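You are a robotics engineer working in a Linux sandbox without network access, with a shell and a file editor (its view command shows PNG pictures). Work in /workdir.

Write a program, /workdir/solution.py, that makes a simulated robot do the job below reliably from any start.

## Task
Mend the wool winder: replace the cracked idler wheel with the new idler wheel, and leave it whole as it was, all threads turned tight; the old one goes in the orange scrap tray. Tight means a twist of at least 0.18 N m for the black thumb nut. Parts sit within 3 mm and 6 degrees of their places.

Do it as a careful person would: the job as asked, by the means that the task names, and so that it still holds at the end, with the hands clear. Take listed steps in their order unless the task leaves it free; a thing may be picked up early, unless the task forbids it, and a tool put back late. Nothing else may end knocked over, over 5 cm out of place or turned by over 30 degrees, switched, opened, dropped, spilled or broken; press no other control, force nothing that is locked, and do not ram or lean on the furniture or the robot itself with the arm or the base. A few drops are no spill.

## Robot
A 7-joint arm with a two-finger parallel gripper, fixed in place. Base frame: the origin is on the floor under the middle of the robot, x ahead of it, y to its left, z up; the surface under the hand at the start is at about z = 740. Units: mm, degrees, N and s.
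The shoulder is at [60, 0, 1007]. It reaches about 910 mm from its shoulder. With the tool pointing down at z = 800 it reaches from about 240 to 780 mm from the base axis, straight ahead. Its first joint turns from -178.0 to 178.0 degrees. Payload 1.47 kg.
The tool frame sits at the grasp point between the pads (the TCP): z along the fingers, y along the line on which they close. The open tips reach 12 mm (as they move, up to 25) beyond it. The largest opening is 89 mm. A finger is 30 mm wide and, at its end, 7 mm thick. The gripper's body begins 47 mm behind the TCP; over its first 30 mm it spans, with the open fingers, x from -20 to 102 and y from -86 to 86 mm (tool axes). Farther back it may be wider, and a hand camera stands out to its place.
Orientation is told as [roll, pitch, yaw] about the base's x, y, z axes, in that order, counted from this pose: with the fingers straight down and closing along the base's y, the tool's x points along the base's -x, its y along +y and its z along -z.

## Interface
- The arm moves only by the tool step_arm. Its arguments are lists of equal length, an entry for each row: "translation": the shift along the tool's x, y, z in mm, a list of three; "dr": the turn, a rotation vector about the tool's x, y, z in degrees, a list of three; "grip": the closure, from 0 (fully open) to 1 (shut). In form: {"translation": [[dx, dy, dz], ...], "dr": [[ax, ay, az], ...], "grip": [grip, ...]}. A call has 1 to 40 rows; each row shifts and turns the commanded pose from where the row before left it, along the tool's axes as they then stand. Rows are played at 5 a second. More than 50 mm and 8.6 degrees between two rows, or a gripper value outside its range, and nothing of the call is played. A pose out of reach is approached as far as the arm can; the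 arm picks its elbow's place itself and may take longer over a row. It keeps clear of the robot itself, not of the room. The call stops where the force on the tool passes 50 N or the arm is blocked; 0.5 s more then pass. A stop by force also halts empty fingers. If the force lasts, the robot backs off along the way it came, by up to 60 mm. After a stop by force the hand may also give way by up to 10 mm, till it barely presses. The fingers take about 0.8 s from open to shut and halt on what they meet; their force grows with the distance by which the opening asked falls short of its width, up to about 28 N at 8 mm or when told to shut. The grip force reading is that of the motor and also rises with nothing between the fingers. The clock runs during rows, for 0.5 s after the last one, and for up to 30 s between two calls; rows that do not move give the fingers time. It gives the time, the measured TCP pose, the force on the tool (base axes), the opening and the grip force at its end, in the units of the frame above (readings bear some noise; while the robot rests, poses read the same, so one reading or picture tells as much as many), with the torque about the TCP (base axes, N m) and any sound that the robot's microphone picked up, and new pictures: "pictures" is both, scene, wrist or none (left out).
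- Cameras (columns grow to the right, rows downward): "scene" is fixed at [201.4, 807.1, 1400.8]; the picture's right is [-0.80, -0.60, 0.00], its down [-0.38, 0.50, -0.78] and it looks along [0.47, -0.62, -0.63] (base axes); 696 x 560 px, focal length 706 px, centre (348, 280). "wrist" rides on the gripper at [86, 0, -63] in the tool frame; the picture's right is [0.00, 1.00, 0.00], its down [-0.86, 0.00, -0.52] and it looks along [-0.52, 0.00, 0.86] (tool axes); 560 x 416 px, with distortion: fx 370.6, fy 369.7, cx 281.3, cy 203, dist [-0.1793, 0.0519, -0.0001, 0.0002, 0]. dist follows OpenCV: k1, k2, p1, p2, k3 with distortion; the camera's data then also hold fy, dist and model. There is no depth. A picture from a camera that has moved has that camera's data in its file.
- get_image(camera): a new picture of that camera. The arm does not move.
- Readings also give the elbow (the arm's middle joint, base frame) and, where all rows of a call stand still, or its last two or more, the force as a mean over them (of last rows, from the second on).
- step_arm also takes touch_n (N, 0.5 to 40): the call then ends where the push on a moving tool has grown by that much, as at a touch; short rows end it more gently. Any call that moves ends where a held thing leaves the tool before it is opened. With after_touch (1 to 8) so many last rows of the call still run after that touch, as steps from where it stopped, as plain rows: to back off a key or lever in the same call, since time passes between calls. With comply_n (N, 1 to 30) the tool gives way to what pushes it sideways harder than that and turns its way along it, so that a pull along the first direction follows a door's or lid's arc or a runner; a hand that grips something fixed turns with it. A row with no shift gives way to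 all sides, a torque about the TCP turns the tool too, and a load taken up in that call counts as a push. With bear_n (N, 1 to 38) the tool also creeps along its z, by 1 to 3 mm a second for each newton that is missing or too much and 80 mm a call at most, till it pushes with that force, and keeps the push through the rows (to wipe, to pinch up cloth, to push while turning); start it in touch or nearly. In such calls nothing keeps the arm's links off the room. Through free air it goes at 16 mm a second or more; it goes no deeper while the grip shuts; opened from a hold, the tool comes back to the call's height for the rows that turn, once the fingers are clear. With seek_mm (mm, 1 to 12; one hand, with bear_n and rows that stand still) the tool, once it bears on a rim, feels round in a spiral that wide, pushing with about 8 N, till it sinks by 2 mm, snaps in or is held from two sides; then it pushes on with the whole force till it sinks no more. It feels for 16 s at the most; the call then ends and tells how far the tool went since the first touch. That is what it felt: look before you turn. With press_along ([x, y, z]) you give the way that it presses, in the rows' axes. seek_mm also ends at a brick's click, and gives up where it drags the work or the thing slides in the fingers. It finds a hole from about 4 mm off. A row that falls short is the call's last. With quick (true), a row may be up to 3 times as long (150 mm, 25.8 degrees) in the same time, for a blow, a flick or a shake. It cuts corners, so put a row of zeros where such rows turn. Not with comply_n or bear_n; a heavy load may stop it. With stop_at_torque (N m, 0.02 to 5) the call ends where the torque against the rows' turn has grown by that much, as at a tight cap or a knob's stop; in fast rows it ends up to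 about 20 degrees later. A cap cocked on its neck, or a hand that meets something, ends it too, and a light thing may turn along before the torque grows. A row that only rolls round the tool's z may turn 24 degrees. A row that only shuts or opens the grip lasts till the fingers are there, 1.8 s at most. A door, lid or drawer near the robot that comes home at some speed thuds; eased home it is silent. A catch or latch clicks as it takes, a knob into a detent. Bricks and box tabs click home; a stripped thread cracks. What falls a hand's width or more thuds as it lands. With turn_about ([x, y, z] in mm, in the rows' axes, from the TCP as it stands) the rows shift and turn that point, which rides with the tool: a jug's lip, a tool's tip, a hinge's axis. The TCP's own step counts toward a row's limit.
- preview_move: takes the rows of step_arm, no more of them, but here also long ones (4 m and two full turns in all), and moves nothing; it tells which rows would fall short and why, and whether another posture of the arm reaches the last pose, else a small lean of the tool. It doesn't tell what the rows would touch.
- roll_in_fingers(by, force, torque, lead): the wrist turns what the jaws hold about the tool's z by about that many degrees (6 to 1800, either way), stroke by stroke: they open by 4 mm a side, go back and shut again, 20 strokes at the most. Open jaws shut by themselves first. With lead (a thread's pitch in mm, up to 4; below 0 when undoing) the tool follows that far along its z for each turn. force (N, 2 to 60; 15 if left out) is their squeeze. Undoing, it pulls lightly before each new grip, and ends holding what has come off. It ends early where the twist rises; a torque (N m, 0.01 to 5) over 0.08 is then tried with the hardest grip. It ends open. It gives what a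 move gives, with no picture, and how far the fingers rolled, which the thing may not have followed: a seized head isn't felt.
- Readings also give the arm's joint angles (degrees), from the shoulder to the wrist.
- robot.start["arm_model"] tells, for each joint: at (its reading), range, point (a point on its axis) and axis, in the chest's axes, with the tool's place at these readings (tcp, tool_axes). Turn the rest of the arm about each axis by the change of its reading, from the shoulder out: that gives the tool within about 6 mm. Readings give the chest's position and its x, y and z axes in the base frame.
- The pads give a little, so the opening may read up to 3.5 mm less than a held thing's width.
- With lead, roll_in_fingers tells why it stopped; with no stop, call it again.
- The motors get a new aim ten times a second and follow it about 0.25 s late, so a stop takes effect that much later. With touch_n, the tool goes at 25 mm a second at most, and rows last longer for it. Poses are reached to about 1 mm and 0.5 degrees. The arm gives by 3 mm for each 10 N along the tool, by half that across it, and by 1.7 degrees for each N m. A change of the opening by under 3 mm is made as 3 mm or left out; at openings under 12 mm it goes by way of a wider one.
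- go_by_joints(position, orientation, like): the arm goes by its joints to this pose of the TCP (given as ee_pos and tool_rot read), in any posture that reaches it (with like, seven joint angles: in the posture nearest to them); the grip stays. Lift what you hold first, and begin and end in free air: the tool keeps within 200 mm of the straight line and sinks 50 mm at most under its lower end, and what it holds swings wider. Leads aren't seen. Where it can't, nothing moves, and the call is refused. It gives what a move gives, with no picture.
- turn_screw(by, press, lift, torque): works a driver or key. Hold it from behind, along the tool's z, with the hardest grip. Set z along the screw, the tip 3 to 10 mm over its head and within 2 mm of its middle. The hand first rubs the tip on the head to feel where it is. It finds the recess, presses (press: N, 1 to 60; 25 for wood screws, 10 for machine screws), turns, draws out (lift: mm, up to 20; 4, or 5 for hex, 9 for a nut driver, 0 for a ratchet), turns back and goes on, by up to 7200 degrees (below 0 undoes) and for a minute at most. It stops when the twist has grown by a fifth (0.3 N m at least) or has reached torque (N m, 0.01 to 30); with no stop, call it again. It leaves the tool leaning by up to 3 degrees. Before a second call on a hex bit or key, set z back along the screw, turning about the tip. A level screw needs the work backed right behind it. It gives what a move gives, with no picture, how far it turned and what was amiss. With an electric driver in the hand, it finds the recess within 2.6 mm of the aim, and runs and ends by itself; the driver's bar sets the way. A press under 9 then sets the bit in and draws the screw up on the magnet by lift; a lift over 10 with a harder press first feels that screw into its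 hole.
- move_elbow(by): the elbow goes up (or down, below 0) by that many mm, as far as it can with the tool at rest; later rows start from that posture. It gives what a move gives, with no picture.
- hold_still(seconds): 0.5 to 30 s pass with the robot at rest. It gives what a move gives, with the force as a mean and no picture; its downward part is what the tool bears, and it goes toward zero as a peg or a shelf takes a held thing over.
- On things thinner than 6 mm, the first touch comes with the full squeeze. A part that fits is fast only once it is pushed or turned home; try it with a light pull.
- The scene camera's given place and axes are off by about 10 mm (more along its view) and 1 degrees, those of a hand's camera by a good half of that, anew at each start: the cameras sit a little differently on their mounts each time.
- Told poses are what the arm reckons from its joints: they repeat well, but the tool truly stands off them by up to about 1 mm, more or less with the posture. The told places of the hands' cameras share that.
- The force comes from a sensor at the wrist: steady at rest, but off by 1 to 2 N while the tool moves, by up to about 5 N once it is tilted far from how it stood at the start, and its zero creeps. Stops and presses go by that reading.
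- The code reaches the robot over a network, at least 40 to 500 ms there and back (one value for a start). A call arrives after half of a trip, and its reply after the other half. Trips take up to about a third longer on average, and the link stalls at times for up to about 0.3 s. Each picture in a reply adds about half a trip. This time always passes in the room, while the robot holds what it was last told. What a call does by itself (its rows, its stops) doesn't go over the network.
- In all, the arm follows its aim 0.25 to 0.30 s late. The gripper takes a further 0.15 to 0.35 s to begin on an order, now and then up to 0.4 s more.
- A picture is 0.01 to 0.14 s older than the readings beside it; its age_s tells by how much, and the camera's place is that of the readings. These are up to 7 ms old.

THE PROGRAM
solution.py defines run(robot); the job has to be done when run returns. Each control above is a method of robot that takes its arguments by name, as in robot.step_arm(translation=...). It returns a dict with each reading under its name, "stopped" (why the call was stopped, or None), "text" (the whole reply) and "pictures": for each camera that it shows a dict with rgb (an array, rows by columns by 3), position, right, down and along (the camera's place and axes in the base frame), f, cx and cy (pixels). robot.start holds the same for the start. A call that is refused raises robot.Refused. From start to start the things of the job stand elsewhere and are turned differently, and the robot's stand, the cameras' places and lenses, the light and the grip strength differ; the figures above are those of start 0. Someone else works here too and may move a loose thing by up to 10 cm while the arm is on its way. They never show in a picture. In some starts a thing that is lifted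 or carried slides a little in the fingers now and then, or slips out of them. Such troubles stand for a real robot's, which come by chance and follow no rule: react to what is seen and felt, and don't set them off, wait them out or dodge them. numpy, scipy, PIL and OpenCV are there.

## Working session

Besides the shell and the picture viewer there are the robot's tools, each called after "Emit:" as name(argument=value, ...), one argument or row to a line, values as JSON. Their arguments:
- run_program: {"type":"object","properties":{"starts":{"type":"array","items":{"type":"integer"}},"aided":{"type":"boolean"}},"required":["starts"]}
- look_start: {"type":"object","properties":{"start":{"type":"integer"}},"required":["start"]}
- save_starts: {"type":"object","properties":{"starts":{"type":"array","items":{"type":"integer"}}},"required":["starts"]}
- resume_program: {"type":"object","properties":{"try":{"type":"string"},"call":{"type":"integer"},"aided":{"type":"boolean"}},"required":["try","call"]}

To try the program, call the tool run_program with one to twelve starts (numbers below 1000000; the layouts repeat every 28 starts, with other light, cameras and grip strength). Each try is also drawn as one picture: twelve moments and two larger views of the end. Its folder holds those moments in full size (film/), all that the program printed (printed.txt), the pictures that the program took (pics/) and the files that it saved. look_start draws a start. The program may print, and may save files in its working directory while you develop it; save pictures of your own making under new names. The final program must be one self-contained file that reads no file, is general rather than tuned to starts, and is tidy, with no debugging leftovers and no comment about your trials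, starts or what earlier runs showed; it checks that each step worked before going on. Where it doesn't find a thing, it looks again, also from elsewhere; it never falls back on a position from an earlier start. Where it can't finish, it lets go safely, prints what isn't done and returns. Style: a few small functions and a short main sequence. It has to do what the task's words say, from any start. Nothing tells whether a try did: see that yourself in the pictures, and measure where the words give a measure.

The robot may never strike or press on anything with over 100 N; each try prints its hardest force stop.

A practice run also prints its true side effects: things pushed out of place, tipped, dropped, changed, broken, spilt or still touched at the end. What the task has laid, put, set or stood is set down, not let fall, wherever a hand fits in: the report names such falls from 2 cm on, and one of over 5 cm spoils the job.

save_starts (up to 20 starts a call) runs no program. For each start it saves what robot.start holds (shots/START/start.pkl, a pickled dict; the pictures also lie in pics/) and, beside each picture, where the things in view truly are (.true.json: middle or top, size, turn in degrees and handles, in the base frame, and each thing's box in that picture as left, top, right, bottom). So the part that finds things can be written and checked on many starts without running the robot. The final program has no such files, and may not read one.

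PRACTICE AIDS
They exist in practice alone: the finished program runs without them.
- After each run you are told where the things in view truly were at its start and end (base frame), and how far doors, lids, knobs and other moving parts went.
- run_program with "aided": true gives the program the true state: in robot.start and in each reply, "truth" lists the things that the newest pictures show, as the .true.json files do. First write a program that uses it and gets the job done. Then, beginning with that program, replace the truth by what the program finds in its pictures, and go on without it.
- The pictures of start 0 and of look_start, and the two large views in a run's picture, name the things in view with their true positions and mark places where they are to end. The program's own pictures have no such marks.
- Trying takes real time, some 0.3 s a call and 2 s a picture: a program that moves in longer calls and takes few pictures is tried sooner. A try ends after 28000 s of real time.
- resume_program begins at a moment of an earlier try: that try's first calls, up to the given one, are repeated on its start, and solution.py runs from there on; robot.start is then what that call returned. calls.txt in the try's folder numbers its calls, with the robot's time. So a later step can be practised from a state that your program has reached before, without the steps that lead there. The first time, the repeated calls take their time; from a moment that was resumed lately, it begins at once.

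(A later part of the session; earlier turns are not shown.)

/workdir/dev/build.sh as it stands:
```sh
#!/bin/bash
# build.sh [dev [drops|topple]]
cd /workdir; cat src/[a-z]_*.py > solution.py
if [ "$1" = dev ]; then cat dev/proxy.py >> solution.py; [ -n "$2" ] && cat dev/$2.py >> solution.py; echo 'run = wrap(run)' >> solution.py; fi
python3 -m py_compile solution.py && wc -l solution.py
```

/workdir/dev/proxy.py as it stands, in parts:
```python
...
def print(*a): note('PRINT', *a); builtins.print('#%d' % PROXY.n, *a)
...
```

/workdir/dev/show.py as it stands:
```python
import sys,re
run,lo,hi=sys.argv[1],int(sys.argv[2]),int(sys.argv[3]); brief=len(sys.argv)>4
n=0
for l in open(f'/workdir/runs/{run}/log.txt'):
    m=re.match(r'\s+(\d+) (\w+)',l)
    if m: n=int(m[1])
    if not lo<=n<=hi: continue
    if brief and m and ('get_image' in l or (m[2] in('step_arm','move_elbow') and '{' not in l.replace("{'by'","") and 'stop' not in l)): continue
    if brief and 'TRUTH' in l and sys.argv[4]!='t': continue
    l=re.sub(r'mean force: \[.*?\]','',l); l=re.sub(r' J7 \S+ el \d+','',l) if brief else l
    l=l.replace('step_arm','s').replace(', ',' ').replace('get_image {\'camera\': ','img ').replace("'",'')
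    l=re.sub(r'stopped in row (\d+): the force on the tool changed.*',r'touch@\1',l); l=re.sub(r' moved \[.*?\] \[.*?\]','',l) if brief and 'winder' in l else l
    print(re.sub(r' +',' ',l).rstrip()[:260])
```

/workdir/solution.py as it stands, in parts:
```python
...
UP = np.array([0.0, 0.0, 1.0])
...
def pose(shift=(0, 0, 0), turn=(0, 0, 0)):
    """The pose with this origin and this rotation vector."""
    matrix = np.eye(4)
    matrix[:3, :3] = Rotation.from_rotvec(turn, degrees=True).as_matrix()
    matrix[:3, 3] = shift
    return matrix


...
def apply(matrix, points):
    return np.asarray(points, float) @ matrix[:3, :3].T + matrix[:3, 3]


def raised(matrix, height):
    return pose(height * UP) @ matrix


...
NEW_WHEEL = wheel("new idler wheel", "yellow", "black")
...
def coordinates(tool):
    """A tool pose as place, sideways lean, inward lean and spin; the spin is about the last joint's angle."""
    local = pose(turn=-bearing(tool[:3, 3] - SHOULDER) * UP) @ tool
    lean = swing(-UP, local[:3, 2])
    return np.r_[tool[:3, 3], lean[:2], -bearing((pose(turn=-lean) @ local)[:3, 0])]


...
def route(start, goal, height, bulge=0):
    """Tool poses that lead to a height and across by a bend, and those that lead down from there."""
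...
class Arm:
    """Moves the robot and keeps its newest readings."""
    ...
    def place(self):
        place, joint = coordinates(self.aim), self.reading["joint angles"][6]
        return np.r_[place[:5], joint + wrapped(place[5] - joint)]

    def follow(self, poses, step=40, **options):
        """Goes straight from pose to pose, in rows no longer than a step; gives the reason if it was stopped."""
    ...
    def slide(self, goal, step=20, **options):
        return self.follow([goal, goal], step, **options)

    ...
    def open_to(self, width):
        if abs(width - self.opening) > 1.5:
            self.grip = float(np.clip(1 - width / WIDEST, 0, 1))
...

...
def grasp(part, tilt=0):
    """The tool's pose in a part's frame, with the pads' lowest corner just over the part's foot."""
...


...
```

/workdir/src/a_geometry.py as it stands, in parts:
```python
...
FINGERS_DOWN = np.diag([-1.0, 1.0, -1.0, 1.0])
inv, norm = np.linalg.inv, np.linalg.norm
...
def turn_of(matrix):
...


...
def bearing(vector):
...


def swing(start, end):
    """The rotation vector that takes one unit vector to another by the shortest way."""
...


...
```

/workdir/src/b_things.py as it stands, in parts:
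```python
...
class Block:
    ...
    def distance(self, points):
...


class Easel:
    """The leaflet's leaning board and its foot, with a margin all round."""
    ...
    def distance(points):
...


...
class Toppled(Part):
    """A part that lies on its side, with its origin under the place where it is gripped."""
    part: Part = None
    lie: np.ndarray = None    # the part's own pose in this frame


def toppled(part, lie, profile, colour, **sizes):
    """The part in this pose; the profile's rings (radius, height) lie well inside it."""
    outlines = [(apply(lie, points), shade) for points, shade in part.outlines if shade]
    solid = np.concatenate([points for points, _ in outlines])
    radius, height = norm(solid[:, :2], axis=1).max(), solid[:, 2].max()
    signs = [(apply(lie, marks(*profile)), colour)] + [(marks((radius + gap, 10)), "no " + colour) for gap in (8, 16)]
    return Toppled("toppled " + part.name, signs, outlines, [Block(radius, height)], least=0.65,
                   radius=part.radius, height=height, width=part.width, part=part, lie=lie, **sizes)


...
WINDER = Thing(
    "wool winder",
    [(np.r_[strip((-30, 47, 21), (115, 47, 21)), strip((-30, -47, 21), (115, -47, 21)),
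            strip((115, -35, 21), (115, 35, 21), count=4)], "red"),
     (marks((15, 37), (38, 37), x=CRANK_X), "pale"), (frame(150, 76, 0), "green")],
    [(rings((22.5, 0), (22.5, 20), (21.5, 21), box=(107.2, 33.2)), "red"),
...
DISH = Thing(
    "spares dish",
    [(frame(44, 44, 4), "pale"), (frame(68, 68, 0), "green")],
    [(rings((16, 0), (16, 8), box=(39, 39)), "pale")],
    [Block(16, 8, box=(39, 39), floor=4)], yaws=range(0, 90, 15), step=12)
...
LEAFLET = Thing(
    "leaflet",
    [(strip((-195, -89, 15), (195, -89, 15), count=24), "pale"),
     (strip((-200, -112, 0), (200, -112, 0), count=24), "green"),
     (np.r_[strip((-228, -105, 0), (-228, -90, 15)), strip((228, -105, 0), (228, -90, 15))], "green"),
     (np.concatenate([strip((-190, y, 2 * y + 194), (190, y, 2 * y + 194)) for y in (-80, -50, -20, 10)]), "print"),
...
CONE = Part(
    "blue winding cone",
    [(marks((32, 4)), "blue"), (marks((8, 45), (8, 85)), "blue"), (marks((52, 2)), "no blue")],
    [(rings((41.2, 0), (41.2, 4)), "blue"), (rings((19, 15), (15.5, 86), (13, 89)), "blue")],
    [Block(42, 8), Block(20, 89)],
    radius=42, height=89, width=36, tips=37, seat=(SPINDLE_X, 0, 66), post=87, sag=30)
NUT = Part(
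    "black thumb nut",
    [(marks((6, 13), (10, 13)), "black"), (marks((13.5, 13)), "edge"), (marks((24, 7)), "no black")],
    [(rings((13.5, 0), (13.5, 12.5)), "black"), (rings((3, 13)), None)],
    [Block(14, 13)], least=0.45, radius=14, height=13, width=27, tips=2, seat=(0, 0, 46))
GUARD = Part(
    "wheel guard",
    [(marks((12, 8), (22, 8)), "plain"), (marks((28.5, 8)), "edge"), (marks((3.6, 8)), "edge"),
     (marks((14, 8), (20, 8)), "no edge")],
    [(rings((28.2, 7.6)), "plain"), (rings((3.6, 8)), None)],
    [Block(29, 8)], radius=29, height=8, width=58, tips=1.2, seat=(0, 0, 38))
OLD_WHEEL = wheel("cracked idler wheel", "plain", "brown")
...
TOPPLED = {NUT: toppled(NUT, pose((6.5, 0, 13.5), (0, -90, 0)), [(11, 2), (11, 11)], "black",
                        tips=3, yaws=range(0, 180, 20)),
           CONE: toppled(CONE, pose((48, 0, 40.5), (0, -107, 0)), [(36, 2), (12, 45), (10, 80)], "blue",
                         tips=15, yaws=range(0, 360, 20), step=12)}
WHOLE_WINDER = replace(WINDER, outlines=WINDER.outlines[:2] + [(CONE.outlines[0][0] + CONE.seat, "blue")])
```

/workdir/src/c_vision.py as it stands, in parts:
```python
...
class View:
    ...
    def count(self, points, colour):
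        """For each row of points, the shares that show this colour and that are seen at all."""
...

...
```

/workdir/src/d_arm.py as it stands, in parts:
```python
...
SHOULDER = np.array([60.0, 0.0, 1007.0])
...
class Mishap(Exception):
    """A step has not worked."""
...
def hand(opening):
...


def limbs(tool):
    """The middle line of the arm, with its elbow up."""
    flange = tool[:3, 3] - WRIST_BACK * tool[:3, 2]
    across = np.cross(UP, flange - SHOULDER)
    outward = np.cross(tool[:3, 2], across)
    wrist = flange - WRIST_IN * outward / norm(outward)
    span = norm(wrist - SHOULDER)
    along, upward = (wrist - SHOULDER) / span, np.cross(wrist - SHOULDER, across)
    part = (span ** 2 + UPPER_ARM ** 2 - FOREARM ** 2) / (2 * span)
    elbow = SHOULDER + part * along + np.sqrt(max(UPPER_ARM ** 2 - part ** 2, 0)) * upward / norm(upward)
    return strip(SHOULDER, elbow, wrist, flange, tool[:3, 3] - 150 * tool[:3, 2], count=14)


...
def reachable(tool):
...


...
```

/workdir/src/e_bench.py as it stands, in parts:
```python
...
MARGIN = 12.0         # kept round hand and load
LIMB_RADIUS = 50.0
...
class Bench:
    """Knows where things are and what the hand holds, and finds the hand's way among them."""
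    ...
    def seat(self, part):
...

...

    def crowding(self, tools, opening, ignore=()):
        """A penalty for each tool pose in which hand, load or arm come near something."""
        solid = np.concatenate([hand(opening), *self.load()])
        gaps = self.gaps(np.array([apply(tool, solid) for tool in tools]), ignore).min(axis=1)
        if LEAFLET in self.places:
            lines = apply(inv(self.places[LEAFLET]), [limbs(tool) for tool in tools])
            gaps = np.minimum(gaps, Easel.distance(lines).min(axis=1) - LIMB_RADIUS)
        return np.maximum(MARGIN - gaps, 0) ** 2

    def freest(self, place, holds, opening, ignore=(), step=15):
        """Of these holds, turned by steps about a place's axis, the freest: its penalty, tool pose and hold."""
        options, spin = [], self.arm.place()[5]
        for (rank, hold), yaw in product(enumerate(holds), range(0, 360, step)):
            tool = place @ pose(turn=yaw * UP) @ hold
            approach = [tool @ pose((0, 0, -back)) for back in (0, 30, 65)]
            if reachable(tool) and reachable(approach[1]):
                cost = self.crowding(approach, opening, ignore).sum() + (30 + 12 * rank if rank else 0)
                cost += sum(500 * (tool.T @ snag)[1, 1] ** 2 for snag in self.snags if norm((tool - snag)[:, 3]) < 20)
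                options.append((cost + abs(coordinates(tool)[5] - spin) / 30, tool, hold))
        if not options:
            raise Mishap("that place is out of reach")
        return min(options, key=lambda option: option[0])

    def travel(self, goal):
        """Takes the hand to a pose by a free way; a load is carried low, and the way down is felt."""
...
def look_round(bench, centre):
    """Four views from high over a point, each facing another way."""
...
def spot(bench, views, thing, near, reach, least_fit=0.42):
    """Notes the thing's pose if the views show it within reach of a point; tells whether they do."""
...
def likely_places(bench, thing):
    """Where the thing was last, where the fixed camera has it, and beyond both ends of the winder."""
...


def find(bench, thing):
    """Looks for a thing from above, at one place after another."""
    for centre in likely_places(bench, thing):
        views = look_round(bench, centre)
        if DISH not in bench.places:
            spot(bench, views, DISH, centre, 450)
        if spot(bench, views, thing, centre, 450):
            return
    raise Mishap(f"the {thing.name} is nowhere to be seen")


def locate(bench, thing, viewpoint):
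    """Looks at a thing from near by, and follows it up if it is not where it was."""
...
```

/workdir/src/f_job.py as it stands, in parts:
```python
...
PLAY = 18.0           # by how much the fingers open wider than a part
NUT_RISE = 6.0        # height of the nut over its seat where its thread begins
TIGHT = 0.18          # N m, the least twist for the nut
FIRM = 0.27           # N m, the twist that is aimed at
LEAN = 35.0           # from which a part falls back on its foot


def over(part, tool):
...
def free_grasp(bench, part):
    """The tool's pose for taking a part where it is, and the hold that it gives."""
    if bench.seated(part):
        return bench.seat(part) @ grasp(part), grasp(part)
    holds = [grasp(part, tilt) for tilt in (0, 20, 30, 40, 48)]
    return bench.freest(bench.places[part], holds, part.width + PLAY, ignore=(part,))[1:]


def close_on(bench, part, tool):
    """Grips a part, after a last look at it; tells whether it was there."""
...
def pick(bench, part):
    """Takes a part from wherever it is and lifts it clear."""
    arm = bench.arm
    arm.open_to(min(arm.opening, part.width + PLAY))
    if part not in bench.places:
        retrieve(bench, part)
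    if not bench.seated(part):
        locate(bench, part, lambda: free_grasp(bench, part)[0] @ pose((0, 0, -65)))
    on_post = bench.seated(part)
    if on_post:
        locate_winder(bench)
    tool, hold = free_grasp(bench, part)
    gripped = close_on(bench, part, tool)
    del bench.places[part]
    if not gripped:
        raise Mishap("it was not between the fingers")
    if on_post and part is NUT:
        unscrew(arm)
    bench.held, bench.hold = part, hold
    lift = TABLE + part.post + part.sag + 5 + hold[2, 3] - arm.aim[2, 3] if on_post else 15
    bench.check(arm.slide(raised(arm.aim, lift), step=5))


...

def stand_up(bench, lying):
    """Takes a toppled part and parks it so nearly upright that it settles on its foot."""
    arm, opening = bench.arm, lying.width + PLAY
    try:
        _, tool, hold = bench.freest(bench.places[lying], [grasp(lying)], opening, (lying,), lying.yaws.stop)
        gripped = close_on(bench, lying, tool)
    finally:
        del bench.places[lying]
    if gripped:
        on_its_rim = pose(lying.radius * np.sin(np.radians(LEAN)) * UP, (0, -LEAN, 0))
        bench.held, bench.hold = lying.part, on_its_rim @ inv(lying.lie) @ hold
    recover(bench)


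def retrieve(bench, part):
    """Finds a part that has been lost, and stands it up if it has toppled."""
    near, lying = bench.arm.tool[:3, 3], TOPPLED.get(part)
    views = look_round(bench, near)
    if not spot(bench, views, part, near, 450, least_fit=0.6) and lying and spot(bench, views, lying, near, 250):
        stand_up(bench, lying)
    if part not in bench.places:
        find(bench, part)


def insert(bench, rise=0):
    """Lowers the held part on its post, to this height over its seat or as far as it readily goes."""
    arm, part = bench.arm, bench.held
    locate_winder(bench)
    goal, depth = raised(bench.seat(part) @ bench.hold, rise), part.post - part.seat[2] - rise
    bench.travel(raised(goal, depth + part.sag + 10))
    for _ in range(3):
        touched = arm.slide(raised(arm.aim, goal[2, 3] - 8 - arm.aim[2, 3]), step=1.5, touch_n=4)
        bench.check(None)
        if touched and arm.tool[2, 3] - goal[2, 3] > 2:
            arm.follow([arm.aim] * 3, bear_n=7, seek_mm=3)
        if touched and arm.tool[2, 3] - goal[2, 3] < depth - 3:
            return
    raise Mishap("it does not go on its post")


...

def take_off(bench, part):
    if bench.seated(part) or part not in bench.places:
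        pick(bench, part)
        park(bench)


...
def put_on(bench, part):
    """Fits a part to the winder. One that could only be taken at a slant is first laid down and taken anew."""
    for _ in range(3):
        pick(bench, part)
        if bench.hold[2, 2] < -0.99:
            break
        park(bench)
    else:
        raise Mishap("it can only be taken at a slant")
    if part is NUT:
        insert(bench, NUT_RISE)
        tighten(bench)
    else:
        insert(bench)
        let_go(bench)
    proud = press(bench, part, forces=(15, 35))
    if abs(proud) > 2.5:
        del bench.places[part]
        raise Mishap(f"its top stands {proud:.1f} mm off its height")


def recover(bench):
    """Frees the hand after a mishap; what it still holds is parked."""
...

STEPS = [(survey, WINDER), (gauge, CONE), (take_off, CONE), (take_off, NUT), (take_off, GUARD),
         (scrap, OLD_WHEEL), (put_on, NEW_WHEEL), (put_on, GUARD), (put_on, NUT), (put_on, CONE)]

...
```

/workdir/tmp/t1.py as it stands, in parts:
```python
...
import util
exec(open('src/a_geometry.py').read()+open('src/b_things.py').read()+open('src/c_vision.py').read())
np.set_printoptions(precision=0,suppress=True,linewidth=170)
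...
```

Emit:
resume_program(
  try="023_start187",
  call=12,
  aided=true,
)

```text
start 187: the program ran to its end; ended at 242 s after 194 calls; force stops 0; side effects: none; picture: runs/026_start187/film.png
truly, at the start (base frame, mm): wool winder base middle [573.0, 328.0, 791.0], turned 120.0 degrees; crank wheel middle [610.0, 264.0, 784.0], turned 120.0 degrees; cone spindle middle [549.0, 370.0, 795.0], turned 120.0 degrees; new idler wheel middle [856.0, 240.0, 751.0], turned 117.0 degrees; wheel guard middle [573.0, 328.0, 782.0], turned 120.0 degrees; blue winding cone middle [549.0, 370.0, 850.0], turned 120.0 degrees; black thumb nut middle [573.0, 328.0, 793.0], turned 120.0 degrees; cracked idler wheel middle [573.0, 328.0, 770.0], turned 120.0 degrees; orange scrap tray inside top [415.0, 514.0, 744.0], turned 134.0 degrees; winder leaflet middle [427.0, 173.0, 873.0], turned 136.0 degrees
truly, at the end (base frame, mm): wool winder base middle [573.0, 328.0, 791.0], turned 120.0 degrees; crank wheel middle [610.0, 264.0, 784.0], turned 120.0 degrees; cone spindle middle [549.0, 370.0, 795.0], turned 120.0 degrees; new idler wheel middle [856.0, 240.0, 751.0], turned 117.0 degrees; wheel guard middle [573.0, 328.0, 782.0], turned 120.0 degrees; blue winding cone middle [549.0, 370.0, 850.0], turned 120.0 degrees; black thumb nut middle [573.0, 328.0, 793.0], turned 120.0 degrees; cracked idler wheel middle [573.0, 328.0, 770.0], turned 120.0 degrees; orange scrap tray inside top [415.0, 514.0, 744.0], turned 134.0 degrees; white spares dish middle [856.0, 240.0, 744.0], turned 117.0 degrees; winder leaflet middle [430.0, 176.0, 873.0], turned 135.0 degrees
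40 -15 -10.5 [843.1, 238.4, 794.6] [35.2, 71.8, -30.1, 53.4, 0.1, 27.9, 47.5] [314.0, 147.0, 1054.9] [('upper arm', '9')] None
    [([427.0, 173.0, 873.0], 136.0, 0)]
40 0 7.5 [860.2, 243.7, 793.7] [28.4, 72.3, -20.2, 51.1, 3.5, 21.1, 25.6] [327.0, 124.0, 1049.0] [('upper arm', '4')] None
    [([427.0, 174.0, 873.0], 136.0, 0)]
40 15 22.5 [874.8, 246.8, 793.7] [18.9, 75.5, -4.3, 43.3, 3.6, 21.3, 1.3] [342.0, 91.9, 1030.0] [('upper arm', '6')] None
    [([427.0, 174.0, 873.0], 136.0, 0)]
40 30 19.5 [873.3, 242.5, 795.4] [10.8, 75.4, 11.3, 43.0, 3.6, 23.7, -22.9] [349.1, 65.9, 1030.9] [('forearm', '9')] None
    [([427.0, 174.0, 873.0], 136.0, 0)]
40 45 -4.5 [848.7, 238.4, 793.6] [1.7, 71.2, 24.7, 53.1, 4.7, 25.5, -45.3] [351.9, 31.0, 1055.9] [('forearm', '4')] None
    [([427.0, 174.0, 873.0], 136.0, 0)]
35 30 10.5 [866.0, 243.3, 794.8] [11.9, 76.6, 10.1, 37.9, 1.0, 32.1, -19.5] [348.9, 69.9, 1025.0] [('forearm', '9')] None
    [([427.0, 174.0, 873.0], 135.0, 0)]
35 15 13.5 [868.3, 245.2, 794.0] [17.4, 76.5, -1.0, 38.1, -0.7, 30.4, 3.0] [344.1, 87.9, 1023.9] [('upper arm', '10')] None
    [([429.0, 175.0, 873.0], 135.0, 0)]
40 15 24.0 [876.4, 247.1, 795.0] [18.7, 76.2, -3.9, 41.6, 2.0, 22.3, 3.0] [342.9, 91.9, 1026.0] [('upper arm', '10')] None
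    [([430.0, 176.0, 873.0], 135.0, 0)]
40 30 19.5 [873.1, 244.1, 797.6] [10.3, 75.7, 12.8, 42.4, 2.3, 24.1, -22.8] [350.0, 65.0, 1029.7] [('forearm', '13')] None
    [([430.0, 176.0, 873.0], 135.0, 0)]
```

```bash
cd /workdir && cat > dev/x3.py <<'E'

import re
def run(robot):
    arm = Arm(robot); W = pose((856, 241, 744))
    def go(goal):
        a, d = route(arm.place(), coordinates(goal), max(arm.aim[2, 3], 830)); return arm.follow(a + d)
    def show(tag, truth=True):
        r = arm.reading
        print(tag, r['ee_pos'], r['ft_force'], r['opening'], r['joint angles'], r['elbow'], re.findall(r'the (\w+ ?\w*) leant on something, up to (\d+)', r['text']), r['stopped'] and r['stopped'][:40])
        if truth: print('   ', [(t['name'][-5:], t['centre'], t['yaw'], t['tilt']) for t in robot.get_image(camera='wrist')['truth'] if 'new' in t['name'] or 'dish' in t['name']])
    goal = W @ pose(turn=(180 + 17) * UP) @ grasp(NEW_WHEEL, 38)
    back = apply(pose(turn=197 * UP), (1, 0, 0))
    tool = pose(18 * back + 13 * UP) @ goal
    arm.open_to(0); go(raised(tool, 15)); show('over')
    arm.slide(raised(tool, -5), step=1.5, touch_n=3); show('touch')
    for _ in range(3):
        arm.slide(pose(14 * back) @ arm.aim, step=3); show('drag')
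    arm.slide(raised(arm.aim, 40)); show('up')
E
cat src/[a-e]_*.py dev/x3.py > solution.py; python3 -m py_compile solution.py
```

```text
(no output)
```

Emit:
resume_program(
  try="023_start187",
  call=12,
  aided=true,
)

```text
start 187: the program ran to its end; ended at 47 s after 14 calls; force stops 0; side effects: none; picture: runs/027_start187/film.png
truly, at the start (base frame, mm): wool winder base middle [573.0, 328.0, 791.0], turned 120.0 degrees; crank wheel middle [610.0, 264.0, 784.0], turned 120.0 degrees; cone spindle middle [549.0, 370.0, 795.0], turned 120.0 degrees; new idler wheel middle [856.0, 240.0, 751.0], turned 117.0 degrees; wheel guard middle [573.0, 328.0, 782.0], turned 120.0 degrees; blue winding cone middle [549.0, 370.0, 850.0], turned 120.0 degrees; black thumb nut middle [573.0, 328.0, 793.0], turned 120.0 degrees; cracked idler wheel middle [573.0, 328.0, 770.0], turned 120.0 degrees; orange scrap tray inside top [415.0, 514.0, 744.0], turned 134.0 degrees; winder leaflet middle [427.0, 173.0, 873.0], turned 136.0 degrees
truly, at the end (base frame, mm): wool winder base middle [573.0, 328.0, 791.0], turned 120.0 degrees; crank wheel middle [610.0, 264.0, 784.0], turned 120.0 degrees; cone spindle middle [549.0, 370.0, 795.0], turned 120.0 degrees; new idler wheel middle [856.0, 240.0, 751.0], turned 117.0 degrees; wheel guard middle [573.0, 328.0, 782.0], turned 120.0 degrees; blue winding cone middle [549.0, 370.0, 850.0], turned 120.0 degrees; black thumb nut middle [573.0, 328.0, 793.0], turned 120.0 degrees; cracked idler wheel middle [573.0, 328.0, 770.0], turned 120.0 degrees; orange scrap tray inside top [415.0, 514.0, 744.0], turned 134.0 degrees; white spares dish middle [856.0, 240.0, 744.0], turned 117.0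 degrees; winder leaflet middle [427.0, 173.0, 873.0], turned 136.0 degrees
over [835.7, 234.4, 801.2] [-0.5, -0.3, 0.1] 0.0 [24.0, 62.1, -9.9, 66.4, 21.5, 14.6, -13.6] [322.0, 107.1, 1099.0] [] None
    [('wheel', [856.0, 240.0, 751.0], 117.0, 0), (' dish', [856.0, 240.0, 744.0], 117.0, 0)]
touch [835.7, 234.0, 788.0] [-0.8, -0.3, 0.9] 0.0 [23.7, 63.6, -9.4, 65.8, 21.5, 13.7, -13.8] [324.9, 107.1, 1091.2] [] stopped in row 12: the force on the tool
    [('wheel', [857.0, 240.0, 751.0], 117.0, 0), (' dish', [857.0, 240.0, 744.0], 117.0, 0)]
drag [822.0, 230.1, 787.7] [-0.2, -0.4, -0.2] 0.0 [23.7, 60.3, -8.3, 72.0, 22.0, 10.6, -15.2] [320.0, 105.9, 1107.1] [] None
    [('wheel', [856.0, 240.0, 751.0], 117.0, 0), (' dish', [856.0, 240.0, 744.0], 117.0, 0)]
drag [808.4, 226.0, 788.0] [-0.4, -0.1, 0.1] 0.0 [23.5, 57.2, -7.1, 77.6, 22.4, 7.8, -16.4] [314.2, 104.2, 1121.8] [] None
    [('wheel', [856.0, 240.0, 751.0], 117.0, 0), (' dish', [856.0, 240.0, 744.0], 117.0, 0)]
drag [795.4, 221.7, 788.0] [-0.5, -0.2, 0.2] 0.0 [23.2, 54.6, -6.0, 82.6, 22.8, 5.4, -17.5] [308.8, 101.1, 1134.0] [] None
    [('wheel', [856.0, 240.0, 751.0], 117.0, 0), (' dish', [856.0, 240.0, 744.0], 117.0, 0)]
up [795.6, 222.0, 827.7] [-0.4, -0.4, 0.2] 0.0 [24.5, 50.0, -8.2, 83.9, 22.0, 9.0, -16.1] [297.8, 100.0, 1156.1] [] None
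    [('wheel', [856.0, 240.0, 751.0], 117.0, 0), (' dish', [856.0, 240.0, 744.0], 117.0, 0)]
```

```bash
cd /workdir && sed -i "s/arm.slide(pose(14 \* back) @ arm.aim, step=3); show('drag')/arm.follow([arm.aim] * (4 if _ == 0 else 0) + [pose(14 * back) @ arm.aim], step=3, bear_n=8, press_along=(-arm.aim[2, :3]).tolist()); show('drag')/" dev/x3.py && cat src/[a-e]_*.py dev/x3.py > solution.py; python3 -m py_compile solution.py
```

```text
(no output)
```

Emit:
resume_program(
  try="023_start187",
  call=12,
  aided=true,
)

```text
start 187: the program ran to its end; ended at 47 s after 14 calls; force stops 0; side effects: none; picture: runs/028_start187/film.png
truly, at the start (base frame, mm): wool winder base middle [573.0, 328.0, 791.0], turned 120.0 degrees; crank wheel middle [610.0, 264.0, 784.0], turned 120.0 degrees; cone spindle middle [549.0, 370.0, 795.0], turned 120.0 degrees; new idler wheel middle [856.0, 240.0, 751.0], turned 117.0 degrees; wheel guard middle [573.0, 328.0, 782.0], turned 120.0 degrees; blue winding cone middle [549.0, 370.0, 850.0], turned 120.0 degrees; black thumb nut middle [573.0, 328.0, 793.0], turned 120.0 degrees; cracked idler wheel middle [573.0, 328.0, 770.0], turned 120.0 degrees; orange scrap tray inside top [415.0, 514.0, 744.0], turned 134.0 degrees; winder leaflet middle [427.0, 173.0, 873.0], turned 136.0 degrees
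truly, at the end (base frame, mm): wool winder base middle [573.0, 328.0, 791.0], turned 120.0 degrees; crank wheel middle [610.0, 264.0, 784.0], turned 120.0 degrees; cone spindle middle [549.0, 370.0, 795.0], turned 120.0 degrees; new idler wheel middle [845.0, 235.0, 751.0], turned 115.0 degrees; wheel guard middle [573.0, 328.0, 782.0], turned 120.0 degrees; blue winding cone middle [549.0, 370.0, 850.0], turned 120.0 degrees; black thumb nut middle [573.0, 328.0, 793.0], turned 120.0 degrees; cracked idler wheel middle [573.0, 328.0, 770.0], turned 120.0 degrees; orange scrap tray inside top [415.0, 514.0, 744.0], turned 134.0 degrees; white spares dish middle [844.0, 235.0, 744.0], turned 116.0 degrees; winder leaflet middle [427.0, 173.0, 873.0], turned 136.0 degrees
over [835.7, 234.4, 801.2] [-0.5, -0.3, 0.1] 0.0 [24.0, 62.1, -9.9, 66.4, 21.5, 14.6, -13.6] [322.0, 107.1, 1099.0] [] None
    [('wheel', [856.0, 240.0, 751.0], 117.0, 0), (' dish', [856.0, 240.0, 744.0], 117.0, 0)]
touch [835.7, 234.0, 788.0] [-0.8, -0.3, 0.9] 0.0 [23.7, 63.6, -9.4, 65.8, 21.5, 13.7, -13.8] [324.9, 107.1, 1091.2] [] stopped in row 12: the force on the tool
    [('wheel', [857.0, 240.0, 751.0], 117.0, 0), (' dish', [857.0, 240.0, 744.0], 117.0, 0)]
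drag [824.5, 230.1, 788.1] [-1.2, -0.7, 8.8] 0.0 [23.5, 60.7, -8.0, 71.5, 22.0, 9.9, -15.4] [321.0, 105.1, 1105.0] [] None
    [('wheel', [849.0, 237.0, 760.0], 116.0, 23), (' dish', [853.0, 239.0, 744.0], 117.0, 0)]
drag [808.3, 226.2, 774.1] [-0.9, -0.5, 1.5] 0.0 [23.2, 59.0, -6.6, 76.8, 22.5, 6.7, -16.6] [318.0, 104.0, 1113.2] [] None
    [('wheel', [856.0, 239.0, 751.0], 116.0, 0), (' dish', [855.0, 239.0, 744.0], 117.0, 0)]
drag [798.2, 222.8, 773.8] [1.4, 0.4, 6.8] 0.0 [22.5, 56.9, -4.9, 81.3, 22.8, 3.3, -17.9] [315.0, 100.9, 1122.9] [] None
    [('wheel', [847.0, 235.0, 751.0], 115.0, 0), (' dish', [846.0, 235.0, 744.0], 116.0, 0)]
up [795.4, 221.5, 805.9] [-0.5, -0.4, -0.1] 0.0 [23.4, 52.4, -6.5, 83.2, 22.3, 7.2, -16.9] [305.1, 99.1, 1145.1] [] None
    [('wheel', [845.0, 235.0, 751.0], 115.0, 0), (' dish', [844.0, 235.0, 744.0], 116.0, 0)]
```

```bash
cd /workdir && cp -r src tmp/src_v1 && python3 - <<'E'
def sub(f, a, b):
    s = open('src/' + f).read(); assert s.count(a) == 1, (f, a, s.count(a)); open('src/' + f, 'w').write(s.replace(a, b))

sub('d_arm.py', '''    """The middle line of the arm, with its elbow up."""''', '''    """The middle line of the arm, with its elbow up. The elbow dips as the tool leans sideways."""''')
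sub('d_arm.py', '''upward / norm(upward)
''', '''upward / norm(upward)
    elbow[2] -= 60 * abs(tool[:3, 2] @ across) / norm(across)
''')

sub('b_things.py', '''                   radius=part.radius, height=height, width=part.width, part=part, lie=lie, **sizes)''',
    '''                   height=height, width=part.width, part=part, lie=lie, **sizes)''')
sub('b_things.py', '''tips=3, yaws=range(0, 180, 20)),''', '''radius=12, tips=9, yaws=range(0, 180, 20)),''')
sub('b_things.py', '''tips=15, yaws=range(0, 360, 20), step=12)}''', '''radius=24, tips=15, yaws=range(0, 360, 20), step=12)}''')

sub('e_bench.py', '''    def crowding(self, tools, opening, ignore=()):''', '''    def headroom(self, tools, ignore=()):
        """For each tool pose, how far the arm's middle line stays from everything."""
        return self.gaps(np.array([limbs(tool) for tool in tools]), ignore).min(axis=1)

    def crowding(self, tools, opening, ignore=()):''')
sub('e_bench.py', '''        if LEAFLET in self.places:
            lines = apply(inv(self.places[LEAFLET]), [limbs(tool) for tool in tools])
            gaps = np.minimum(gaps, Easel.distance(lines).min(axis=1) - LIMB_RADIUS)
        return np.maximum(MARGIN - gaps, 0) ** 2
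''', '''        return np.maximum(MARGIN - np.minimum(gaps, self.headroom(tools, ignore) - LIMB_RADIUS), 0) ** 2
''')
sub('e_bench.py', '''            if reachable(tool) and reachable(approach[1]):''', '''            if reachable(tool) and reachable(approach[1]) and self.headroom([tool])[0] > -3:''')
sub('e_bench.py', '''    """Looks for a thing from above, at one place after another."""
    for centre in likely_places(bench, thing):
        views = look_round(bench, centre)
        if DISH not in bench.places:
            spot(bench, views, DISH, centre, 450)
        if spot(bench, views, thing, centre, 450):
            return
''', '''    """Looks for a thing from above, at one place after another. It may have toppled."""
    for centre in likely_places(bench, thing):
        views = look_round(bench, centre)
        if DISH not in bench.places:
            spot(bench, views, DISH, centre, 450)
        if thing in TOPPLED and (spot(bench, views, thing, centre, 450, least_fit=0.6)
                                 or spot(bench, views, TOPPLED[thing], centre, 300)):
            return
        if spot(bench, views, thing, centre, 450):
            return
''')

s = open('src/f_job.py').read()
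a, b = s.index('def stand_up'), s.index('def insert')
s = s[:a] + '''def stand_up(bench, lying):
    """Takes a toppled part and parks it so nearly upright that it settles on its foot."""
    def freest():
        return bench.freest(bench.places[lying], holds, lying.width + PLAY, (lying,), lying.yaws.stop)[1:]

    holds = [pose(lying.axis * UP, (*lean, 0)) @ raised(grasp(lying), -lying.axis)
             for lean in product((0, -15, 15), repeat=2)]
    holds = [hold for hold in holds if apply(hold, hand(lying.width + PLAY))[:, 2].min() > 1]
    try:
        locate(bench, lying, lambda: freest()[0] @ pose((0, 0, -lying.height - 40)))
        tool, hold = freest()
        gripped = close_on(bench, lying, tool)
    finally:
        del bench.places[lying]
    if not gripped:
        raise Mishap("it has toppled and was not between the fingers")
    righting = swing((inv(lying.lie) @ hold)[:3, 2], -UP)
    lean = max(LEAN, norm(righting) - FLATTEST)
    on_its_rim = pose(lying.part.radius * np.sin(np.radians(lean)) * UP, lean * righting / norm(righting))
    bench.held, bench.hold = lying.part, on_its_rim @ inv(lying.lie) @ hold
    recover(bench)


''' + s[b:]
open('src/f_job.py', 'w').write(s)
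sub('f_job.py', '''        retrieve(bench, part)
''', '''        find(bench, part)
    if TOPPLED.get(part) in bench.places:
        stand_up(bench, TOPPLED[part])
''')
sub('f_job.py', '''LEAN = 35.0           # from which a part falls back on its foot
''', '''LEAN = 35.0           # from which a part falls back on its foot
FLATTEST = 72.0       # lean of the tool at which the wrist still clears the table
''')
sub('b_things.py', '''    lie: np.ndarray = None    # the part's own pose in this frame
''', '''    lie: np.ndarray = None    # the part's own pose in this frame
    axis: float = 0           # height of its axis over the origin
''')
sub('b_things.py', 'radius=12, tips=9,', 'radius=12, axis=13.5, tips=9,')
sub('b_things.py', 'radius=24, tips=15,', 'radius=24, axis=26, tips=15,')
sub('f_job.py', '''def take_off(bench, part):''', '''def draw_near(bench, part):
    """Pulls the dish a little nearer by its rim, if the leaflet would keep the arm from the part in it."""
    def reaching(thing, short=0):
        point = bench.places[thing][:3, 3]
        return pose(point, bearing(SHOULDER - point) * UP) @ pose((short, 0, 0)) @ grasp(part, 35)

    if DISH not in bench.places or bench.headroom([reaching(part)])[0] > 14:
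        return
    arm, start = bench.arm, bench.places[part]
    arm.open_to(part.width - 6)
    locate(bench, DISH, lambda: raised(reaching(DISH, 50), 70))
    hook = reaching(DISH, 34)
    bench.travel(raised(hook, 25))
    arm.slide(raised(hook, -4), step=1.5, touch_n=3)
    arm.slide(pose((reaching(DISH, 34 + PULL) - hook)[:3, 3]) @ arm.aim, step=3, touch_n=10)
    viewpoint = raised(arm.aim, 70)
    locate(bench, DISH, lambda: viewpoint)
    locate(bench, part, lambda: viewpoint)
    if norm((bench.places[part] - start)[:3, 3]) < 6:
        raise Mishap("its dish has not come along")


def take_off(bench, part):''')
sub('f_job.py', '''NUT_RISE = 6.0 ''', '''PULL = 42.0           # by how much the dish is moved at the most
NUT_RISE = 6.0 ''')
sub('f_job.py', '''STEPS = [(survey, WINDER), (gauge, CONE), (take_off, CONE), (take_off, NUT), (take_off, GUARD),
         (scrap, OLD_WHEEL), (put_on, NEW_WHEEL), (put_on, GUARD), (put_on, NUT), (put_on, CONE)]''',
'''STEPS = [(survey, WINDER), (gauge, CONE), (draw_near, NEW_WHEEL),
         (take_off, CONE), (take_off, NUT), (take_off, GUARD), (scrap, OLD_WHEEL),
         (put_on, NEW_WHEEL), (put_on, GUARD), (put_on, NUT), (put_on, CONE)]''')
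E
dev/build.sh dev; cat tmp/t14.py; python3 dev/show.py 022_start106 0 1000 b | grep -E "INJECT|LANDED|PRINT" | head -12
```

```text
1259 solution.py
exec(open('/workdir/tmp/t11.py').read().split('ims=[]')[0])
for run,ly in (('019_start84',TOPPLED[NUT]),('019_start85',TOPPLED[NUT]),('019_start86',TOPPLED[NUT]),('018_start72',TOPPLED[NUT]),('018_start81',TOPPLED[NUT]),('018_start73',TOPPLED[CONE])):
    E={e[0]:e for e in replay(run)[0]}
    F=[f for f in pickle.load(open(f'/workdir/runs/{run}/fits.pkl','rb')) if f[2]==ly.part.name and len(f[1])==4]
    for vs in sorted({tuple(f[1]) for f in F})[:2]:
        b,m=bench_at(run,vs[0]); V=[mkview(E[i],m) for i in vs]
        for v in V: v.hide(apply(b.places[LEAFLET],BOARD))
        c=np.mean([v.tool[:3,3] for v in V],axis=0); t=time.time()
        r0=spot(b,V,ly.part,c,450,0.6); P0=b.places.pop(ly.part,None); r1=spot(b,V,ly,c,250)
        print(run,vs,r0 and P0[:3,3],r1 and (b.places[ly][:3,3],round(bearing(b.places[ly][:,0]))),V[0].truth[ly.part.name]['centre'],'%.1f'%(time.time()-t))
INJECT (blue winding cone take_off) foot at [598.3 170.9 886.6]
LANDED (blue winding cone take_off) ([598.0 170.0 850.0] 0)
PRINT blue winding cone: it has slipped out of the fingers
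INJECT (black thumb nut take_off) foot at [635.6 146.5 837.6]
LANDED (black thumb nut take_off) ([634.0 148.0 768.0] 0)
PRINT black thumb nut: it has slipped out of the fingers
PRINT black thumb nut: it was not between the fingers
PRINT black thumb nut: it was not between the fingers
PRINT black thumb nut: it was not between the fingers
PRINT black thumb nut: it was not between the fingers
PRINT black thumb nut: it was not between the fingers
PRINT black thumb nut: it was not between the fingers
```

```bash
cd /workdir && python3 - <<'E'
def sub(f, a, b):
    s = open('src/' + f).read(); assert s.count(a) == 1, (f, a, s.count(a)); open('src/' + f, 'w').write(s.replace(a, b))
s = open('src/f_job.py').read()
a, b = s.index('def draw_near'), s.index('def take_off')
s = s[:a] + '''def draw_near(bench, part):
    """Pulls the dish a little nearer by its rim, if the leaflet would keep the arm from the part in it."""
    def reaching(short):
        middle = bench.places[DISH][:3, 3]
        return pose(middle, bearing(SHOULDER - middle) * UP) @ pose((short, 0, 0)) @ grasp(part, 35)

    arm, places = bench.arm, bench.places
    if DISH not in places or norm((places[part] - places[DISH])[:2, 3]) > 30 or bench.headroom([reaching(0)])[0] > 14:
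        return
    arm.open_to(part.width - 6)
    locate(bench, DISH, lambda: raised(reaching(50), 70))
    hook = reaching(HOOK)
    bench.travel(raised(hook, 25))
    arm.slide(raised(hook, -4), step=1.5, touch_n=3)
    arm.slide(pose((reaching(HOOK + PULL) - hook)[:3, 3]) @ arm.aim, step=3, touch_n=10)
    viewpoint = raised(arm.aim, 70)
    for thing in (DISH, part):
        locate(bench, thing, lambda: viewpoint)
    if norm((reaching(HOOK) - hook)[:3, 3]) < 6:
        raise Mishap("its dish has not come along")


''' + s[b:]
open('src/f_job.py', 'w').write(s)
sub('f_job.py', '''PULL = 42.0           # by how much the dish is moved at the most
''', '''HOOK = 34.0           # from the dish's middle to where the fingertips go in behind its rim
PULL = 42.0           # how far they then pull
''')
sub('f_job.py', '''for tilt in (0, 20, 30, 40, 48)]
''', '''for tilt in (0, 20, 30, 40, 48)] + [pose((-11, 0, 0)) @ grasp(part)]
''')
sub('f_job.py', '''if bench.hold[2, 2] < -0.99:''', '''if np.allclose(bench.hold, grasp(part)):''')
sub('f_job.py', '''One that could only be taken at a slant is first''', '''One that could only be taken askew is first''')
sub('f_job.py', '''"it can only be taken at a slant"''', '''"it can only be taken askew"''')
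E
cat > tmp/t23.py <<'E'
exec(open('/workdir/dev/off.py').read()); exec(open('/workdir/src/f_job.py').read())
class A:
    opening=40
    def place(s): return np.zeros(6)
b=Bench(A()); b.places[WINDER]=pose((600,122,740),92*UP); b.places[LEAFLET]=pose((416,70,740),90*UP)
for p in (OLD_WHEEL,GUARD): b.places[p]=b.seat(p)
for loc in ((24.8,-34.9),(26,36),(27,40),(90,0),(-25,42),(85,-30)):
    b.places[NUT]=pose(apply(b.places[WINDER],(*loc,21)))
    t,h=free_grasp(b,NUT); print(loc,h[:3,3],turn_of(h@FINGERS_DOWN),coordinates(t),'gap %.1f'%b.gaps(apply(t,hand(45)),(NUT,)).min())
b=Bench(A()); b.places[WINDER]=pose((573,328,740),120*UP); b.places[LEAFLET]=pose((427,173,740),136*UP)
for w in ((856,240),(822,230)):
    b.places[DISH]=pose((*w,740),117*UP); b.places[NEW_WHEEL]=pose((*w,744))
    t0=time.time(); t,h=free_grasp(b,NEW_WHEEL); print(coordinates(t),b.headroom([t]),time.time()-t0)
for ly in TOPPLED.values():
    print([(lean,round(apply(pose(ly.axis*UP,(*lean,0))@raised(grasp(ly),-ly.axis),hand(ly.width+PLAY))[:,2].min(),1)) for lean in product((0,-15,15),repeat=2)])
    h=inv(ly.lie)@grasp(ly); print(swing(h[:3,2],-UP))
E
python3 tmp/t23.py
```

```text
(24.8, -34.9) [-11.    0.   27.1] [0. 0. 0.] [644.6 150.8 788.    0.   -0.   -0.5] gap 2.7
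(26, 36) [ 0.   0.  27.1] [0. 0. 0.] [563.1 146.7 788.    0.   -0.    1.3] gap -1.5
(27, 40) [ 0.   0.  27.1] [0. 0. 0.] [559.1 147.6 788.    0.   -0.   16.5] gap -0.5
(90, 0) [-11.    0.   27.1] [0. 0. 0.] [599.7 201.3 788.    0.   -0.   95.5] gap -2.5
(-25, 42) [ 0.   0.  27.1] [0. 0. 0.] [558.9  95.5 788.    0.   -0.   40.8] gap -1.5
(85, -30) [-11.    0.   27.1] [0. 0. 0.] [637.6 210.8 788.    0.   -0.    5.1] gap 3.5
[853.1 239.2 773.5  -1.2 -40.    1.8] [-0.2] 0.01985931396484375
[823.7 230.  773.6  -8.7 -28.7  16.8] [20.2] 0.053232431411743164
[((0, 0), np.float64(10.5)), ((0, -15), np.float64(6.7)), ((0, 15), np.float64(6.7)), ((-15, 0), np.float64(2.9)), ((-15, -15), np.float64(-0.7)), ((-15, 15), np.float64(-0.7)), ((15, 0), np.float64(2.9)), ((15, -15), np.float64(-0.7)), ((15, 15), np.float64(-0.7))]
[ -0. -90.   0.]
[((0, 0), np.float64(17.6)), ((0, -15), np.float64(14.0)), ((0, 15), np.float64(14.0)), ((-15, 0), np.float64(9.0)), ((-15, -15), np.float64(5.6)), ((-15, 15), np.float64(5.6)), ((15, 0), np.float64(9.0)), ((15, -15), np.float64(5.6)), ((15, 15), np.float64(5.6))]
[   0. -107.    0.]
```

```bash
cd /workdir && python3 - <<'E'
def sub(f, a, b):
    s = open('src/' + f).read(); assert s.count(a) == 1, (f, a, s.count(a)); open('src/' + f, 'w').write(s.replace(a, b))
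sub('f_job.py', ''' + [pose((-11, 0, 0)) @ grasp(part)]
''', '''
    holds += [pose((aside, 0, 0)) @ grasp(part) for aside in (-11, 11)]
''')
E
python3 tmp/t23.py | head -6; dev/build.sh dev
```

```text
(24.8, -34.9) [-11.    0.   27.1] [0. 0. 0.] [644.6 150.8 788.    0.   -0.   -0.5] gap 2.7
(26, 36) [11.   0.  27.1] [0. 0. 0.] [552.1 146.7 788.    0.   -0.   16.6] gap 3.5
(27, 40) [ 0.   0.  27.1] [0. 0. 0.] [559.1 147.6 788.    0.   -0.   16.5] gap -0.5
(90, 0) [-11.    0.   27.1] [0. 0. 0.] [599.7 201.3 788.    0.   -0.   95.5] gap -2.5
(-25, 42) [ 0.   0.  27.1] [0. 0. 0.] [558.9  95.5 788.    0.   -0.   40.8] gap -1.5
(85, -30) [-11.    0.   27.1] [0. 0. 0.] [637.6 210.8 788.    0.   -0.    5.1] gap 3.5
1261 solution.py
```

Emit:
run_program(
  starts=[187,215,243,238],
)

```text
start 187: the program ran to its end; ended at 545 s after 194 calls; force stops 0; side effects: none; picture: runs/029_start187/film.png
truly, at the start (base frame, mm): wool winder base middle [573.0, 328.0, 791.0], turned 120.0 degrees; crank wheel middle [610.0, 264.0, 784.0], turned 120.0 degrees; cone spindle middle [549.0, 370.0, 795.0], turned 120.0 degrees; new idler wheel middle [856.0, 240.0, 751.0], turned 117.0 degrees; wheel guard middle [573.0, 328.0, 782.0], turned 120.0 degrees; blue winding cone middle [549.0, 370.0, 850.0], turned 120.0 degrees; black thumb nut middle [573.0, 328.0, 793.0], turned 120.0 degrees; cracked idler wheel middle [573.0, 328.0, 770.0], turned 120.0 degrees; orange scrap tray inside top [415.0, 514.0, 744.0], turned 134.0 degrees; winder leaflet middle [427.0, 173.0, 873.0], turned 136.0 degrees
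truly, at the end (base frame, mm): wool winder base middle [573.0, 328.0, 791.0], turned 120.0 degrees; crank wheel middle [610.0, 264.0, 784.0], turned 120.0 degrees; cone spindle middle [549.0, 370.0, 795.0], turned 121.0 degrees; new idler wheel middle [856.0, 240.0, 751.0], turned 117.0 degrees; wheel guard middle [260.0, 483.0, 744.0], turned 150.0 degrees; blue winding cone middle [739.0, 181.0, 784.0], turned 105.0 degrees; black thumb nut middle [529.0, 513.0, 746.0], turned 149.0 degrees; cracked idler wheel middle [415.0, 514.0, 751.0], turned -137.0 degrees; orange scrap tray inside top [415.0, 514.0, 744.0], turned 134.0 degrees; winder leaflet middle [427.0, 173.0, 873.0], turned 136.0 degrees; orange scrap tray middle [415.0, 514.0, 755.0], turned 134.0 degrees
#121 new idler wheel: that place is out of reach
#126 new idler wheel: that place is out of reach
#139 new idler wheel: that place is out of reach
#152 new idler wheel: that place is out of reach
#165 new idler wheel: that place is out of reach
#178 new idler wheel: that place is out of reach
#191 new idler wheel: that place is out of reach
#195 Not done: put on the new idler wheel
#195 Not done: put on the wheel guard
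#195 Not done: put on the black thumb nut
#195 Not done: put on the blue winding cone
#195 real 1020.3202579021454 cpu 27.03020563

start 215: the program ran to its end; ended at 1010 s after 314 calls; force stops 0; side effects: none; picture: runs/029_start215/film.png
truly, at the start (base frame, mm): wool winder base middle [573.0, 328.0, 791.0], turned 120.0 degrees; crank wheel middle [610.0, 264.0, 784.0], turned 120.0 degrees; cone spindle middle [549.0, 370.0, 795.0], turned 120.0 degrees; new idler wheel middle [856.0, 240.0, 751.0], turned 117.0 degrees; wheel guard middle [573.0, 328.0, 782.0], turned 120.0 degrees; blue winding cone middle [549.0, 370.0, 850.0], turned 120.0 degrees; black thumb nut middle [573.0, 328.0, 793.0], turned 120.0 degrees; cracked idler wheel middle [573.0, 328.0, 770.0], turned 120.0 degrees; orange scrap tray inside top [415.0, 514.0, 744.0], turned 134.0 degrees; winder leaflet middle [427.0, 173.0, 873.0], turned 136.0 degrees; orange scrap tray middle [415.0, 514.0, 755.0], turned 134.0 degrees
truly, at the end (base frame, mm): wool winder base middle [573.0, 328.0, 791.0], turned 120.0 degrees; crank wheel middle [610.0, 264.0, 784.0], turned 120.0 degrees; cone spindle middle [548.0, 370.0, 795.0], turned 120.0 degrees; new idler wheel middle [573.0, 328.0, 770.0], turned 40.0 degrees; wheel guard middle [573.0, 328.0, 782.0], turned 120.0 degrees; blue winding cone middle [548.0, 369.0, 850.0], turned 105.0 degrees; black thumb nut middle [573.0, 328.0, 793.0], turned -21.0 degrees; cracked idler wheel middle [416.0, 514.0, 751.0], turned -136.0 degrees; orange scrap tray inside top [415.0, 514.0, 744.0], turned 134.0 degrees; winder leaflet middle [427.0, 173.0, 873.0], turned 136.0 degrees; orange scrap tray middle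 [415.0, 514.0, 755.0], turned 134.0 degrees
#315 real 1871.366688489914 cpu 46.362154602

start 243: the program ran to its end; ended at 1119 s after 359 calls; force stops 0; side effects: none; picture: runs/029_start243/film.png
truly, at the start (base frame, mm): wool winder base middle [573.0, 328.0, 791.0], turned 120.0 degrees; crank wheel middle [610.0, 264.0, 784.0], turned 120.0 degrees; cone spindle middle [549.0, 370.0, 795.0], turned 120.0 degrees; new idler wheel middle [856.0, 240.0, 751.0], turned 117.0 degrees; wheel guard middle [573.0, 328.0, 782.0], turned 120.0 degrees; blue winding cone middle [549.0, 370.0, 850.0], turned 120.0 degrees; black thumb nut middle [573.0, 328.0, 793.0], turned 120.0 degrees; cracked idler wheel middle [573.0, 328.0, 770.0], turned 120.0 degrees; orange scrap tray inside top [415.0, 514.0, 744.0], turned 134.0 degrees; winder leaflet middle [427.0, 173.0, 873.0], turned 136.0 degrees
truly, at the end (base frame, mm): wool winder base middle [573.0, 328.0, 791.0], turned 120.0 degrees; crank wheel middle [610.0, 264.0, 784.0], turned 120.0 degrees; cone spindle middle [549.0, 370.0, 795.0], turned 117.0 degrees; new idler wheel middle [573.0, 328.0, 770.0], turned 43.0 degrees; wheel guard middle [573.0, 328.0, 782.0], turned -74.0 degrees; blue winding cone middle [550.0, 371.0, 850.0], turned 118.0 degrees; black thumb nut middle [573.0, 328.0, 793.0], turned 101.0 degrees; cracked idler wheel middle [414.0, 513.0, 751.0], turned -136.0 degrees; orange scrap tray inside top [415.0, 514.0, 744.0], turned 134.0 degrees; winder leaflet middle [427.0, 173.0, 873.0], turned 136.0 degrees; orange scrap tray middle [415.0, 514.0, 755.0], turned 134.0 degrees; white spares dish middle [825.0, 231.0, 744.0], turned 116.0 degrees
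#111 wheel guard: it has slipped out of the fingers
#237 wheel guard: it was not between the fingers
#360 real 2061.450193166733 cpu 62.099403033

start 238: the program ran to its end; ended at 1042 s after 332 calls; force stops 0; side effects: none; picture: runs/029_start238/film.png
truly, at the start (base frame, mm): wool winder base middle [608.0, 290.0, 791.0], turned 142.0 degrees; crank wheel middle [667.0, 245.0, 784.0], turned 142.0 degrees; cone spindle middle [570.0, 320.0, 795.0], turned 142.0 degrees; new idler wheel middle [817.0, 158.0, 751.0], turned 105.0 degrees; wheel guard middle [608.0, 290.0, 782.0], turned 142.0 degrees; blue winding cone middle [570.0, 320.0, 850.0], turned 142.0 degrees; black thumb nut middle [608.0, 290.0, 793.0], turned 142.0 degrees; cracked idler wheel middle [608.0, 290.0, 770.0], turned 142.0 degrees; orange scrap tray inside top [417.0, 562.0, 744.0], turned 133.0 degrees; winder leaflet middle [471.0, 152.0, 873.0], turned 136.0 degrees
truly, at the end (base frame, mm): wool winder base middle [608.0, 291.0, 791.0], turned 142.0 degrees; crank wheel middle [667.0, 245.0, 784.0], turned 142.0 degrees; cone spindle middle [570.0, 320.0, 795.0], turned 143.0 degrees; new idler wheel middle [608.0, 290.0, 770.0], turned 79.0 degrees; wheel guard middle [608.0, 291.0, 782.0], turned 142.0 degrees; blue winding cone middle [570.0, 321.0, 850.0], turned 126.0 degrees; black thumb nut middle [608.0, 291.0, 793.0], turned 89.0 degrees; cracked idler wheel middle [417.0, 562.0, 751.0], turned -137.0 degrees; orange scrap tray inside top [418.0, 562.0, 744.0], turned 133.0 degrees; winder leaflet middle [440.0, 120.0, 873.0], turned 130.0 degrees; orange scrap tray middle [418.0, 562.0, 755.0], turned 133.0 degrees; white spares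 dish middle [790.0, 148.0, 744.0], turned 102.0 degrees
#39 new idler wheel: stopped in row 13: the arm was blocked; the commanded pose is now the measured one
#49 new idler wheel: stopped in row 13: the arm was blocked; the commanded pose is now the measured one
#333 real 1823.0083756446838 cpu 39.312115169
```

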